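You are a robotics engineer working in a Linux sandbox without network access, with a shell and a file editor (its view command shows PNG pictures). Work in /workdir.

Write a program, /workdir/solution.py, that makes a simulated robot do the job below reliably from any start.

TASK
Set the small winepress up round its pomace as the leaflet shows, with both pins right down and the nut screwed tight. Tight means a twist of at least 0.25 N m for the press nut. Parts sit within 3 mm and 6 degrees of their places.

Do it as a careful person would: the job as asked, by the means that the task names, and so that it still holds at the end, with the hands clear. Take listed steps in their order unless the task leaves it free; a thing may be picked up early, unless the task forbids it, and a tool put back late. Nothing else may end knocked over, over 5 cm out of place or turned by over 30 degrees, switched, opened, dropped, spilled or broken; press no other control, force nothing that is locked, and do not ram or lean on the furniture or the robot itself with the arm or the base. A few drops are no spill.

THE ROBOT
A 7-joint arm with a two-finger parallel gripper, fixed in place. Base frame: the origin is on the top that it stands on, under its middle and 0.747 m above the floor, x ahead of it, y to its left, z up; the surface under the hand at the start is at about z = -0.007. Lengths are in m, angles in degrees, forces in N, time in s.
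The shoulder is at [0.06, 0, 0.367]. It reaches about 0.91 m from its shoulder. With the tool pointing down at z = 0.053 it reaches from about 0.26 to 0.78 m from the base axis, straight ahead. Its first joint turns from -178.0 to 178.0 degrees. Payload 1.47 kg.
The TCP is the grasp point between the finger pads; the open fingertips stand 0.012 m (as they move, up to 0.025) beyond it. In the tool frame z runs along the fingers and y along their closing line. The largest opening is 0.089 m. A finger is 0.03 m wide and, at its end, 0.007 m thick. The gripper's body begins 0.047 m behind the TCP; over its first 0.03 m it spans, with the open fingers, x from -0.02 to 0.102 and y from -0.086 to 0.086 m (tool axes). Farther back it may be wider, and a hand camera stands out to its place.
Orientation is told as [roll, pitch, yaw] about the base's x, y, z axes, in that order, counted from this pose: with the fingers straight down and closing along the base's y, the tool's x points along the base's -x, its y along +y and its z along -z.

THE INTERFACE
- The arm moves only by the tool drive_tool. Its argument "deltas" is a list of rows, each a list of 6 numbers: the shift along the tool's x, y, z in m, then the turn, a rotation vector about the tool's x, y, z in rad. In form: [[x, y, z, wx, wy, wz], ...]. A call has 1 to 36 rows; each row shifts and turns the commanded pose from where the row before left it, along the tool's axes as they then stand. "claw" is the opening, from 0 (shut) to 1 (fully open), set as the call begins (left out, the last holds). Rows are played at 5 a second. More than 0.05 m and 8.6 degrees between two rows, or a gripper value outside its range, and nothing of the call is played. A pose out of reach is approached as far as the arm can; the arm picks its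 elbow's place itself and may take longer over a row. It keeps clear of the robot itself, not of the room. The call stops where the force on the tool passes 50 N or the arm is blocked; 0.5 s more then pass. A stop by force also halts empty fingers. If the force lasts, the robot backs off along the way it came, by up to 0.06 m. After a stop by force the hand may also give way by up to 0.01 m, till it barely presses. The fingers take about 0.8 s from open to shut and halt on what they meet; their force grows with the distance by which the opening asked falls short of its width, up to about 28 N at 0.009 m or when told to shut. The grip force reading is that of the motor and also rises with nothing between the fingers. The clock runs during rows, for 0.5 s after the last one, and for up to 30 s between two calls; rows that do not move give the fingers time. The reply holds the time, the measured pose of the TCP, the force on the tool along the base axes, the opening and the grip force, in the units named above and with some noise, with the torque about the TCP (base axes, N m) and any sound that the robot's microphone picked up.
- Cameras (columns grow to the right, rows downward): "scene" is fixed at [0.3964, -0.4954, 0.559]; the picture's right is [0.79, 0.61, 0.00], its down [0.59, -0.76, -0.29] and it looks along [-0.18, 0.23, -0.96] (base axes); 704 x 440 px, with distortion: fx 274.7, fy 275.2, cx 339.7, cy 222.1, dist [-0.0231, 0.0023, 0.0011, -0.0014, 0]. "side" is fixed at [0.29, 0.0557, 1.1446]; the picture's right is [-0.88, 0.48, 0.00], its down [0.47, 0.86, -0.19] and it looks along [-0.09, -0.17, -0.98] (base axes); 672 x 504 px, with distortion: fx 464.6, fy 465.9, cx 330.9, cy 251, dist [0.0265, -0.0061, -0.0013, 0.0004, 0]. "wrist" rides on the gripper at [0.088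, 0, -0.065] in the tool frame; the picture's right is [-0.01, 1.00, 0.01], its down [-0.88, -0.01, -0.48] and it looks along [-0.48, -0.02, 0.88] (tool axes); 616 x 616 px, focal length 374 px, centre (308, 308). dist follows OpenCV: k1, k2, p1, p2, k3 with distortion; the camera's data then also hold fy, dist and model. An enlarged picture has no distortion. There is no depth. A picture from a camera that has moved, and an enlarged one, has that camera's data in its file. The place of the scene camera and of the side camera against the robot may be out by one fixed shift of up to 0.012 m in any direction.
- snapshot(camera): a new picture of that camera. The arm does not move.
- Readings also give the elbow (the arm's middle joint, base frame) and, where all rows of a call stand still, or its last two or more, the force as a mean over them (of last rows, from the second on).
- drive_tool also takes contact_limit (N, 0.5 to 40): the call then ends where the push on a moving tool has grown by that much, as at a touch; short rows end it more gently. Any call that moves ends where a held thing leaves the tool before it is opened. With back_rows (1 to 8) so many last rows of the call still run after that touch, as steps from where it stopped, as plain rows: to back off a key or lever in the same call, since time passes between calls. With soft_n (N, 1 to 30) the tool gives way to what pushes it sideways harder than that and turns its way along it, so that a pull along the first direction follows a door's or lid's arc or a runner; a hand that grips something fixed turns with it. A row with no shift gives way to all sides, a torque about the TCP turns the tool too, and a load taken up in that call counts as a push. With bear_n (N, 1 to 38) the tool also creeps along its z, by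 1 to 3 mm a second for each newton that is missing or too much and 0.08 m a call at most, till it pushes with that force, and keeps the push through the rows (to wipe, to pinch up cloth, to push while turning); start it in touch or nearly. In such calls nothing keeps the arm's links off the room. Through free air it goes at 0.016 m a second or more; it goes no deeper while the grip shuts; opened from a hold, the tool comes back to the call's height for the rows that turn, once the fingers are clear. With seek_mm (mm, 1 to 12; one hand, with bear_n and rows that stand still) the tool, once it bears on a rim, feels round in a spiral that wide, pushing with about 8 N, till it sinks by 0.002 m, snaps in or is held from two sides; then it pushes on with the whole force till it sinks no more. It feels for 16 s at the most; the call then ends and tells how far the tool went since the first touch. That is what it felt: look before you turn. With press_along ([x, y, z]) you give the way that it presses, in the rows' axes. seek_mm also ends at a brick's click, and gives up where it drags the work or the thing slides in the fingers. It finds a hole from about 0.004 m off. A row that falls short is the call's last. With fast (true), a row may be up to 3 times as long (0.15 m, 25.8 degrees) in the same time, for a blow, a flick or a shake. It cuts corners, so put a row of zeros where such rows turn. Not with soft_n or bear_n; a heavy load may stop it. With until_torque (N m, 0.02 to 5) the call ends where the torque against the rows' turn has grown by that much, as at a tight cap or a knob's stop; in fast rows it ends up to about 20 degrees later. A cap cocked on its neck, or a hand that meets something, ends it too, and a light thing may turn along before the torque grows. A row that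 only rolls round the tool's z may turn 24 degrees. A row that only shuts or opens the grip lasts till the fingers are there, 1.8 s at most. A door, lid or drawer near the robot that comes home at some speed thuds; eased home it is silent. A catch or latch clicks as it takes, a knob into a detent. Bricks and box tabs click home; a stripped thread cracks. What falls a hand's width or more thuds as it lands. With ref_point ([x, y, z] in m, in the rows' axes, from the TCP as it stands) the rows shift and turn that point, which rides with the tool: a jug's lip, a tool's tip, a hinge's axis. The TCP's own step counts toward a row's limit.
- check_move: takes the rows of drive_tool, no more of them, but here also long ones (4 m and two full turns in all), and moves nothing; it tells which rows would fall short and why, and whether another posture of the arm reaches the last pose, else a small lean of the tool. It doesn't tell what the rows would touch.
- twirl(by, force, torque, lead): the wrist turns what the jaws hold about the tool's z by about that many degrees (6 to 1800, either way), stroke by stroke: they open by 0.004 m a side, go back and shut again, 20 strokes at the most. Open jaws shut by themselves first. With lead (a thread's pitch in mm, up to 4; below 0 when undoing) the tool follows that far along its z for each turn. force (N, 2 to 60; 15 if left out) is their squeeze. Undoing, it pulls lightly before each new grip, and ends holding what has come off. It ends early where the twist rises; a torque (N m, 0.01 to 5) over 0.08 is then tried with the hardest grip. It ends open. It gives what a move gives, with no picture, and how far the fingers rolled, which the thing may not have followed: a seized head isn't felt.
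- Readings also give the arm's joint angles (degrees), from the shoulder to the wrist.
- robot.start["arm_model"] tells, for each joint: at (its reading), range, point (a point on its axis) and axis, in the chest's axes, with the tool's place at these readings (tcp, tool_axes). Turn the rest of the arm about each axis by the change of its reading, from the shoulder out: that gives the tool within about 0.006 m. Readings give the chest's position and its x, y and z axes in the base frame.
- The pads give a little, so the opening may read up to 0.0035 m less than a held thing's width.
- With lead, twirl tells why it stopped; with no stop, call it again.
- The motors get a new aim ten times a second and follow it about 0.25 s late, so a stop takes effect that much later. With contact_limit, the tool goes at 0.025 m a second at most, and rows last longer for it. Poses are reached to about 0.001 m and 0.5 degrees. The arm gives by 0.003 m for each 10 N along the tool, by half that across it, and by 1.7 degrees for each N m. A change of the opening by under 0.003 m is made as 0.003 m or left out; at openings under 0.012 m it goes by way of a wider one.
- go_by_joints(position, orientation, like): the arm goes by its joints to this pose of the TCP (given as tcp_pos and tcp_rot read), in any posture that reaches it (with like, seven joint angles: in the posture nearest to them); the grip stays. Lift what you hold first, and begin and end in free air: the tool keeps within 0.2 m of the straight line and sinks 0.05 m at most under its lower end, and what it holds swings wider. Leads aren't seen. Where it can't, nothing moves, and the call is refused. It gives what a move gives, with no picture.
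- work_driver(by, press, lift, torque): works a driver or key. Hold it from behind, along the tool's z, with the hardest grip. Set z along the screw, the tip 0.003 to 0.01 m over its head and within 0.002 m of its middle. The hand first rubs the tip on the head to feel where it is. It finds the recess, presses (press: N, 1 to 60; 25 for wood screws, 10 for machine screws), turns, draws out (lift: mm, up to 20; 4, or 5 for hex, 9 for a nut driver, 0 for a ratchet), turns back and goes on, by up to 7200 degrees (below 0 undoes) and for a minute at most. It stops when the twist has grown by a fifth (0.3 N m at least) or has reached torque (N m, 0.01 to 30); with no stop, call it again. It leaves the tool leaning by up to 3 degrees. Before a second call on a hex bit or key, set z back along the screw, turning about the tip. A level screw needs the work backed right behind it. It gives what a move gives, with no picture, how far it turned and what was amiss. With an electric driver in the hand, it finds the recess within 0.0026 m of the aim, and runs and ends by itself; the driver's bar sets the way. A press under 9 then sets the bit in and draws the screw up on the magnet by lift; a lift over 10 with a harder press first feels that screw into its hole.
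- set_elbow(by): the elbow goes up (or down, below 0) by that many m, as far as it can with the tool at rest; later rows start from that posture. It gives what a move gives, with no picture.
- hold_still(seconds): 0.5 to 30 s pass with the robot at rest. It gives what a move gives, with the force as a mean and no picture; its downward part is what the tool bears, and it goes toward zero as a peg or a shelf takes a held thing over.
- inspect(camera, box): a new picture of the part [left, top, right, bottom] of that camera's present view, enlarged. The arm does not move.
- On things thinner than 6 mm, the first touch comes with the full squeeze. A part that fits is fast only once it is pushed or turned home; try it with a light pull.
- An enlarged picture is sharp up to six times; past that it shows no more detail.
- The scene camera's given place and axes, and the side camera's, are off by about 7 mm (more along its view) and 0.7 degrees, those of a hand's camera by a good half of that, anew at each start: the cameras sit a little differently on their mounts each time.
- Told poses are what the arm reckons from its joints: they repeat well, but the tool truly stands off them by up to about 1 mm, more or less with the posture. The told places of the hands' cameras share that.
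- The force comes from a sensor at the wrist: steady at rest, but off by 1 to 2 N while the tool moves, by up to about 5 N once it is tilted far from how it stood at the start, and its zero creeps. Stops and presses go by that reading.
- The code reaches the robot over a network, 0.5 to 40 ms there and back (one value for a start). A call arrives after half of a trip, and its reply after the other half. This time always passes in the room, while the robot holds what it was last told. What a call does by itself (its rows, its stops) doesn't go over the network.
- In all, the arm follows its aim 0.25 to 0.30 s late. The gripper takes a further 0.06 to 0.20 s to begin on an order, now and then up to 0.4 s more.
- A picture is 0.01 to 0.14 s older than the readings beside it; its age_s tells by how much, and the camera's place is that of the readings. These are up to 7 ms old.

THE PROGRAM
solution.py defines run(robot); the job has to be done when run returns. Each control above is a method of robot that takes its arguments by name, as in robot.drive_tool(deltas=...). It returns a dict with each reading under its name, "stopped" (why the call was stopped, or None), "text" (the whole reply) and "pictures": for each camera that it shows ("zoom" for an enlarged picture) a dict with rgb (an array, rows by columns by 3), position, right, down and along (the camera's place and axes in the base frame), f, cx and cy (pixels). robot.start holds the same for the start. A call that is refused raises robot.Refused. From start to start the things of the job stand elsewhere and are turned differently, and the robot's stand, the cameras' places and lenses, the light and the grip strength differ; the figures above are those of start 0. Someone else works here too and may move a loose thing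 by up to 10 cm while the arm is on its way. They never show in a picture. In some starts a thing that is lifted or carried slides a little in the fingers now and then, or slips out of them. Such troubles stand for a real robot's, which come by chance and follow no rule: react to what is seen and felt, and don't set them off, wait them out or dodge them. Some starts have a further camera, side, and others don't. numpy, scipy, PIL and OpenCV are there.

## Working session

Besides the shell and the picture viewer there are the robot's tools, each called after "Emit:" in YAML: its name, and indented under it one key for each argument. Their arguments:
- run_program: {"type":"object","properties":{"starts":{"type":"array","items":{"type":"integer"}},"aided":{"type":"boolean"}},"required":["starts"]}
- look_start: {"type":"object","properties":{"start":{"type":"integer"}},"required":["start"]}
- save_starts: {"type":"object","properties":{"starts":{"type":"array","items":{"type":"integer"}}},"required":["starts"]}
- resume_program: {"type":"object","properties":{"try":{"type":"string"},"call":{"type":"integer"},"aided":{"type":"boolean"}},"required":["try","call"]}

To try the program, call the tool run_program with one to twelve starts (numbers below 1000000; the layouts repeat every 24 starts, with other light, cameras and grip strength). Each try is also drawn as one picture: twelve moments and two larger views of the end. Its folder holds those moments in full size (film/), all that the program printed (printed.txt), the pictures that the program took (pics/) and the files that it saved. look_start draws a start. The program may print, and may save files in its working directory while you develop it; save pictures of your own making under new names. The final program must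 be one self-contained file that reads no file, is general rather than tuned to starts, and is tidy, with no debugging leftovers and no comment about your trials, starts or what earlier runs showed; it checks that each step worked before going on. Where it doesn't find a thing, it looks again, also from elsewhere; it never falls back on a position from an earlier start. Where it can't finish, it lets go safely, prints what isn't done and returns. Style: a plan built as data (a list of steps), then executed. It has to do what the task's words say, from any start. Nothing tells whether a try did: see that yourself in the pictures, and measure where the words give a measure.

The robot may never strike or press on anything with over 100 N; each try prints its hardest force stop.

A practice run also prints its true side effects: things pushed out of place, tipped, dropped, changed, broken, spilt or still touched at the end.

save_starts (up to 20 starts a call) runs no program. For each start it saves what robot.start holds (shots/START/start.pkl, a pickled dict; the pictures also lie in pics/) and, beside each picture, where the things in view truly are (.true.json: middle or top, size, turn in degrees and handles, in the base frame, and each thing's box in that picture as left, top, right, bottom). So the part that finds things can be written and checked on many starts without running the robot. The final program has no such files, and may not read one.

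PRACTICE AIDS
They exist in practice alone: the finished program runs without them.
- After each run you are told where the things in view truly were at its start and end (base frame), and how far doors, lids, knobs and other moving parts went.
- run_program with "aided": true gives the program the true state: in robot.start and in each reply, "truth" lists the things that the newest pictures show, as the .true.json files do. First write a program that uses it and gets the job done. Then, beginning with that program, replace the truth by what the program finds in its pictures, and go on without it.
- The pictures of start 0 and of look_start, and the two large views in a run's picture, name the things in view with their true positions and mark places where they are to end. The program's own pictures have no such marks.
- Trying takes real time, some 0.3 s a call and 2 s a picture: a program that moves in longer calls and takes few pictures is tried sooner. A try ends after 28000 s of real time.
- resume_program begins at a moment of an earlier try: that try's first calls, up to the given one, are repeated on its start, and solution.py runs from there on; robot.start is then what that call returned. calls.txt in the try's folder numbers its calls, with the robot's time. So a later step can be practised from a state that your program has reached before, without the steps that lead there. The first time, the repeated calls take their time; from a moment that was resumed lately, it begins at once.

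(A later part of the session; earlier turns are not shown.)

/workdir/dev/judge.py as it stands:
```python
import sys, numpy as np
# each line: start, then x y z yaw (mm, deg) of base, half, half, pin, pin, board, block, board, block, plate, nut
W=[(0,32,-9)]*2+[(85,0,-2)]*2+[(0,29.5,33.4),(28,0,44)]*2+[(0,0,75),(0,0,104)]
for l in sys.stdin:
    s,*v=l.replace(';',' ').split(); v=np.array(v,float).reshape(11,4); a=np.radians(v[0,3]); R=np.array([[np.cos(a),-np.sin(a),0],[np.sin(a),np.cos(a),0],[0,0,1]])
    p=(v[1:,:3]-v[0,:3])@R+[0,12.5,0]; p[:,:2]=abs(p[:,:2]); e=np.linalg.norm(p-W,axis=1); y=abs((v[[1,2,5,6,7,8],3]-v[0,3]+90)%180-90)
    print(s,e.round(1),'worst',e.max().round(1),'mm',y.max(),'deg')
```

View /workdir/runs/040_start129/film.png

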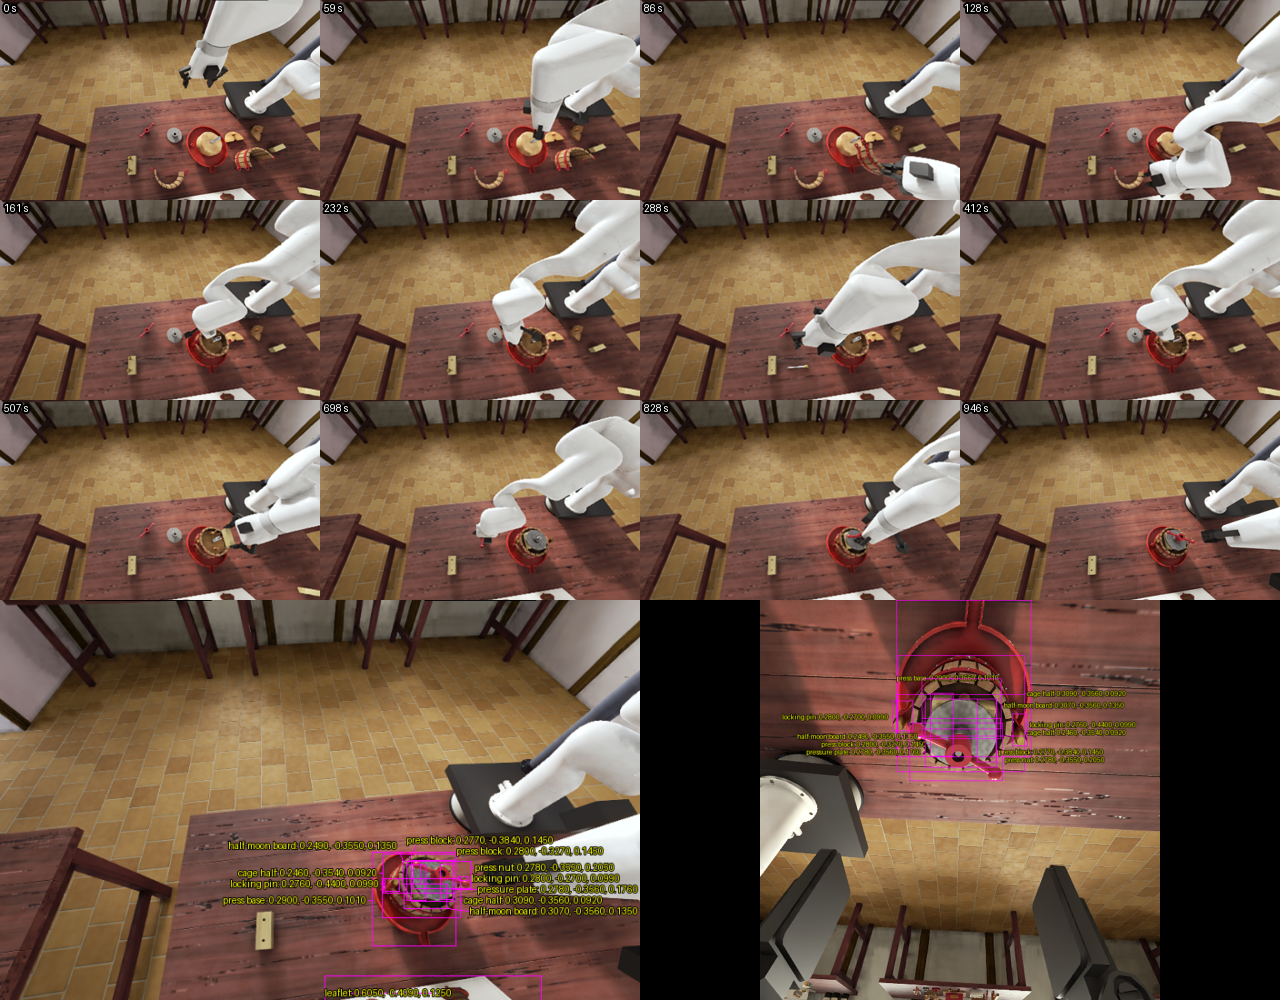

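Emit:
run_program:
  starts: [135,136,137,138,139,140]

```text
start 135: the program ran to its end; ended at 999 s after 561 calls; force stops 0; side effects: none; picture: runs/041_start135/film.png
truly, at the start (base frame, m): press base middle [0.295, -0.074, 0.102], turned -76.0 degrees; cage half middle [0.351, 0.192, 0.048], turned -89.0 degrees; cage half middle [0.335, -0.312, 0.048], turned 92.0 degrees; locking pin middle [0.39, -0.513, 0.058], turned -73.0 degrees; locking pin middle [0.438, -0.499, 0.058], turned -71.0 degrees; half-moon board middle [0.262, 0.116, 0.016], turned -91.0 degrees; press block middle [0.272, 0.413, 0.01], turned -8.0 degrees; half-moon board middle [0.111, -0.433, 0.016], turned -159.0 degrees; press block middle [0.487, 0.335, 0.01], turned -164.0 degrees; pressure plate middle [0.223, -0.259, 0.007], turned -36.0 degrees; press nut middle [0.142, 0.258, 0.008], turned 79.0 degrees; apple juice bottle middle [0.675, 0.498, 0.148], turned -56.0 degrees; apple juice bottle middle [0.729, 0.374, 0.148], turned -116.0 degrees
truly, at the end (base frame, m): press base middle [0.295, -0.074, 0.102], turned -77.0 degrees; cage half middle [0.313, -0.07, 0.093], turned 104.0 degrees; cage half middle [0.253, -0.085, 0.093], turned -76.0 degrees; locking pin middle [0.303, -0.16, 0.101], turned 119.0 degrees; locking pin middle [0.263, 0.005, 0.101], turned -28.0 degrees; half-moon board middle [0.255, -0.085, 0.136], turned -77.0 degrees; press block middle [0.29, -0.104, 0.146], turned -76.0 degrees; half-moon board middle [0.311, -0.07, 0.136], turned 104.0 degrees; press block middle [0.277, -0.05, 0.146], turned 103.0 degrees; pressure plate middle [0.283, -0.077, 0.177], turned 57.0 degrees; press nut middle [0.283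, -0.077, 0.206], turned -39.0 degrees; leaflet middle [0.554, -0.145, 0.126], turned -98.0 degrees
The press is set up and its nut is tight.

start 136: the program ran to its end; ended at 940 s after 550 calls; force stops 0; side effects: none; picture: runs/041_start136/film.png
truly, at the start (base frame, m): press base middle [0.275, -0.234, 0.104], turned -107.0 degrees; cage half middle [0.393, 0.006, 0.05], turned -18.0 degrees; cage half middle [0.394, -0.409, 0.05], turned 21.0 degrees; locking pin middle [0.33, -0.658, 0.059], turned -80.0 degrees; locking pin middle [0.38, -0.656, 0.059], turned -87.0 degrees; half-moon board middle [0.223, -0.019, 0.017], turned -68.0 degrees; press block middle [0.457, 0.152, 0.012], turned 58.0 degrees; half-moon board middle [0.297, 0.138, 0.017], turned 30.0 degrees; press block middle [0.165, 0.251, 0.012], turned 81.0 degrees; pressure plate middle [0.21, -0.428, 0.009], turned 150.0 degrees; press nut middle [0.195, -0.617, 0.01], turned 163.0 degrees
truly, at the end (base frame, m): press base middle [0.275, -0.234, 0.104], turned -107.0 degrees; cage half middle [0.233, -0.222, 0.095], turned -107.0 degrees; cage half middle [0.294, -0.24, 0.095], turned 73.0 degrees; locking pin middle [0.238, -0.313, 0.102], turned 95.0 degrees; locking pin middle [0.288, -0.15, 0.102], turned -91.0 degrees; half-moon board middle [0.235, -0.223, 0.137], turned -107.0 degrees; press block middle [0.255, -0.258, 0.148], turned -107.0 degrees; half-moon board middle [0.291, -0.24, 0.137], turned 72.0 degrees; press block middle [0.271, -0.204, 0.148], turned 73.0 degrees; pressure plate middle [0.263, -0.231, 0.179], turned 104.0 degrees; press nut middle [0.263, -0.231, 0.208], turned -129.0 degrees
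The press is set up and its nut is tight.

start 137: the program ran to its end; ended at 922 s after 535 calls; force stops 0; side effects: none; picture: runs/041_start137/film.png
truly, at the start (base frame, m): press base middle [0.39, -0.27, 0.103], turned -76.0 degrees; cage half middle [0.392, 0.019, 0.049], turned -106.0 degrees; cage half middle [0.502, -0.499, 0.049], turned 90.0 degrees; locking pin middle [0.401, -0.7, 0.058], turned -84.0 degrees; locking pin middle [0.451, -0.701, 0.058], turned -90.0 degrees; half-moon board middle [0.182, -0.082, 0.016], turned -89.0 degrees; press block middle [0.286, -0.019, 0.011], turned 22.0 degrees; half-moon board middle [0.5, 0.249, 0.016], turned 11.0 degrees; press block middle [0.299, 0.085, 0.011], turned 8.0 degrees; pressure plate middle [0.203, -0.465, 0.008], turned 30.0 degrees; press nut middle [0.277, -0.61, 0.009], turned 28.0 degrees; leaflet middle [0.687, -0.224, 0.126], turned -71.0 degrees
truly, at the end (base frame, m): press base middle [0.39, -0.27, 0.103], turned -76.0 degrees; cage half middle [0.348, -0.282, 0.094], turned -75.0 degrees; cage half middle [0.409, -0.266, 0.094], turned 105.0 degrees; locking pin middle [0.4, -0.355, 0.101], turned 122.0 degrees; locking pin middle [0.357, -0.192, 0.101], turned -121.0 degrees; half-moon board middle [0.407, -0.266, 0.136], turned 104.0 degrees; press block middle [0.385, -0.301, 0.147], turned -76.0 degrees; half-moon board middle [0.35, -0.282, 0.136], turned -75.0 degrees; press block middle [0.371, -0.246, 0.147], turned 104.0 degrees; pressure plate middle [0.378, -0.274, 0.178], turned -45.0 degrees; press nut middle [0.378, -0.273, 0.207], turned -98.0 degrees; leaflet middle [0.687, -0.224, 0.126], turned -71.0 degrees
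Looking again: the fingers do not hold the board
Looking again: the fingers do not hold the board
The press is set up and its nut is tight.

start 138: the program ran to its end; ended at 1056 s after 635 calls; force stops 0; side effects: none; picture: runs/041_start138/film.png
truly, at the start (base frame, m): press base middle [0.36, -0.048, 0.108], turned -121.0 degrees; cage half middle [0.431, 0.194, 0.054], turned -59.0 degrees; cage half middle [0.334, -0.306, 0.054], turned 178.0 degrees; locking pin middle [0.167, -0.485, 0.064], turned -105.0 degrees; locking pin middle [0.217, -0.478, 0.064], turned -107.0 degrees; half-moon board middle [0.18, 0.105, 0.022], turned -88.0 degrees; press block middle [0.435, 0.386, 0.016], turned -124.0 degrees; half-moon board middle [0.032, -0.254, 0.022], turned -4.0 degrees; press block middle [0.471, 0.473, 0.016], turned 81.0 degrees; pressure plate middle [0.056, -0.492, 0.013], turned 92.0 degrees; press nut middle [0.171, 0.267, 0.014], turned 125.0 degrees; leaflet middle [0.615, -0.141, 0.132], turned -94.0 degrees
truly, at the end (base frame, m): press base middle [0.36, -0.047, 0.108], turned -121.0 degrees; cage half middle [0.376, -0.057, 0.099], turned 59.0 degrees; cage half middle [0.322, -0.025, 0.099], turned -121.0 degrees; locking pin middle [0.393, 0.032, 0.106], turned -50.0 degrees; locking pin middle [0.304, -0.113, 0.106], turned 153.0 degrees; half-moon board middle [0.325, -0.026, 0.142], turned -121.0 degrees; press block middle [0.362, -0.017, 0.152], turned -121.0 degrees; half-moon board middle [0.375, -0.057, 0.142], turned 59.0 degrees; press block middle [0.334, -0.065, 0.152], turned -121.0 degrees; pressure plate middle [0.35, -0.041, 0.183], turned 137.0 degrees; press nut middle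 [0.349, -0.041, 0.212], turned -23.0 degrees; leaflet middle [0.615, -0.141, 0.132], turned -94.0 degrees
Looking again: the fingers do not hold the board
Looking again: the fingers do not hold the plate
The press is set up and its nut is tight.

start 139: the program ran to its end; ended at 942 s after 560 calls; force stops 0; side effects: none; picture: runs/041_start139/film.png
truly, at the start (base frame, m): press base middle [0.316, -0.231, 0.102], turned -90.0 degrees; cage half middle [0.383, 0.072, 0.048], turned -96.0 degrees; cage half middle [0.358, -0.437, 0.048], turned 177.0 degrees; locking pin middle [0.499, -0.655, 0.057], turned -72.0 degrees; locking pin middle [0.547, -0.639, 0.057], turned -72.0 degrees; half-moon board middle [0.225, -0.014, 0.015], turned -93.0 degrees; press block middle [0.305, 0.019, 0.01], turned 3.0 degrees; half-moon board middle [0.285, -0.598, 0.015], turned 114.0 degrees; press block middle [0.344, 0.255, 0.01], turned 170.0 degrees; pressure plate middle [0.185, -0.442, 0.007], turned 137.0 degrees; press nut middle [0.237, 0.137, 0.008], turned 100.0 degrees
truly, at the end (base frame, m): press base middle [0.316, -0.231, 0.102], turned -90.0 degrees; cage half middle [0.273, -0.231, 0.093], turned -90.0 degrees; cage half middle [0.336, -0.231, 0.093], turned 90.0 degrees; locking pin middle [0.304, -0.316, 0.1], turned 42.0 degrees; locking pin middle [0.304, -0.146, 0.1], turned -103.0 degrees; half-moon board middle [0.275, -0.232, 0.135], turned -90.0 degrees; press block middle [0.304, -0.201, 0.146], turned 91.0 degrees; half-moon board middle [0.334, -0.231, 0.135], turned 90.0 degrees; press block middle [0.305, -0.26, 0.146], turned 89.0 degrees; pressure plate middle [0.305, -0.231, 0.177], turned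 46.0 degrees; press nut middle [0.304, -0.231, 0.206], turned -116.0 degrees
Looking again: the fingers do not hold the block
The press is set up and its nut is tight.

start 140: the program ran to its end; ended at 937 s after 557 calls; force stops 0; side effects: none; picture: runs/041_start140/film.png
truly, at the start (base frame, m): press base middle [0.363, 0.029, 0.106], turned -135.0 degrees; cage half middle [0.626, 0.086, 0.052], turned -97.0 degrees; cage half middle [0.404, -0.243, 0.052], turned 49.0 degrees; locking pin middle [0.186, -0.228, 0.061], turned -111.0 degrees; locking pin middle [0.234, -0.248, 0.061], turned -147.0 degrees; half-moon board middle [0.518, 0.208, 0.019], turned -52.0 degrees; press block middle [0.556, 0.352, 0.014], turned -50.0 degrees; half-moon board middle [0.623, 0.458, 0.019], turned 96.0 degrees; press block middle [0.699, 0.307, 0.014], turned 105.0 degrees; pressure plate middle [0.203, -0.088, 0.011], turned 78.0 degrees; press nut middle [0.089, -0.21, 0.012], turned 143.0 degrees; leaflet middle [0.686, -0.208, 0.13], turned -133.0 degrees
truly, at the end (base frame, m): press base middle [0.363, 0.029, 0.106], turned -135.0 degrees; cage half middle [0.332, 0.06, 0.097], turned -135.0 degrees; cage half middle [0.376, 0.015, 0.097], turned 45.0 degrees; locking pin middle [0.294, -0.024, 0.104], turned -61.0 degrees; locking pin middle [0.413, 0.097, 0.104], turned 35.0 degrees; half-moon board middle [0.374, 0.016, 0.139], turned 45.0 degrees; press block middle [0.335, 0.018, 0.15], turned -135.0 degrees; half-moon board middle [0.333, 0.058, 0.139], turned -135.0 degrees; press block middle [0.375, 0.058, 0.15], turned -134.0 degrees; pressure plate middle [0.355, 0.036, 0.181], turned 63.0 degrees;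 press nut middle [0.354, 0.037, 0.21], turned -158.0 degrees
Looking again: the fingers do not hold the nut
The press is set up and its nut is tight.
```

```bash
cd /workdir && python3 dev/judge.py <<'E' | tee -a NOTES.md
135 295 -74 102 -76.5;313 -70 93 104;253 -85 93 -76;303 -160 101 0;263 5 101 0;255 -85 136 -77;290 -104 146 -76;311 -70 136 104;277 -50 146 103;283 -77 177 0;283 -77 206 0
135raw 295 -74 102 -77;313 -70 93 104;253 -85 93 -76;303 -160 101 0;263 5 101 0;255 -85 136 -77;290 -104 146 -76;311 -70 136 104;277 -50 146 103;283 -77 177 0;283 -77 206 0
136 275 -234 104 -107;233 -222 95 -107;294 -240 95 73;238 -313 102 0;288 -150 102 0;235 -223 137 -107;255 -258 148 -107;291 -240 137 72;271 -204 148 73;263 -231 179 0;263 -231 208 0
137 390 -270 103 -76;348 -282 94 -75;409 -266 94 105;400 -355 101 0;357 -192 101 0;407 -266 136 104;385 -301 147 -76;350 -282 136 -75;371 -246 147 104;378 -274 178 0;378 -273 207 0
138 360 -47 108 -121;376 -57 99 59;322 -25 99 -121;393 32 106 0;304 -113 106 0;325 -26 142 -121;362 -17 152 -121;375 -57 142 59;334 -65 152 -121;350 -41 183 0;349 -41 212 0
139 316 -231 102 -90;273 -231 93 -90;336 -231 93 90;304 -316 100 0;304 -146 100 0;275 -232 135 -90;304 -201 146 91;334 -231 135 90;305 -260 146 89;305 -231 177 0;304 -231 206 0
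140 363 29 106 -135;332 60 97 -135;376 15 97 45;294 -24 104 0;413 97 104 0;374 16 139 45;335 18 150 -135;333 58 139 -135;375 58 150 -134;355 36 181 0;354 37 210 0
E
cmp solution.py dev/final_040.py && cmp solution.py runs/041_start140/solution.py && echo same; head -24 solution.py; cat runs/04[01]_start*/printed.txt | sort | uniq -c; grep -l "do not hold" runs/04[01]_start*/printed.txt | wc -l
```

```text
135 [1.1 1.4 1.1 1.2 1.6 0.6 0.8 0.8 0.2 0.2] worst 1.6 mm 0.5 deg
135raw [1.1 1.7 1.5 1.6 1.9 0.9 0.8 0.7 0.3 0.3] worst 1.9 mm 1.0 deg
136 [1.2 0.5 1.4 0.9 1.4 0.9 1.1 0.5 0.7 0.7] worst 1.4 mm 1.0 deg
137 [1.7 0.7 1.6 1.5 0.7 0.9 2.  0.2 1.  0.1] worst 2.0 mm 1.0 deg
138 [0.7 0.9 0.3 1.6 1.3 1.8 1.4 1.  0.8 0.5] worst 1.8 mm 0.0 deg
139 [1.5 0.5 0.5 0.5 1.5 2.1 1.1 1.8 1.5 0.5] worst 2.1 mm 1.0 deg
140 [0.7 0.8 1.7 1.6 1.5 0.6 0.9 1.1 2.  0.9] worst 2.0 mm 1.0 deg
same
"""Sets the small winepress up round its pomace: cage halves, pins, boards, blocks, plate and nut.

Every part has a model made of convex solids. The hand camera finds a part by laying the model's
edges over its pictures; the same models keep the hand clear of things. Poses are 4 x 4 matrices
in the robot's base frame, lengths are in metres (shapes in millimetres), angles in degrees.
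"""
import itertools
from collections import Counter
from contextlib import suppress
from dataclasses import dataclass, field, replace
from functools import cached_property, lru_cache

import cv2
import numpy as np
from scipy.ndimage import binary_dilation, distance_transform_edt
from scipy.sparse import csr_matrix
from scipy.sparse.csgraph import dijkstra
from scipy.spatial import ConvexHull, cKDTree
from scipy.spatial.transform import Rotation

MM = 0.001


class Trouble(Exception):
      1 Looking again: the fingers do not hold the block
      3 Looking again: the fingers do not hold the board
      3 Looking again: the fingers do not hold the nut
      1 Looking again: the fingers do not hold the pin
      2 Looking again: the fingers do not hold the plate
     12 The press is set up and its nut is tight.
6
```

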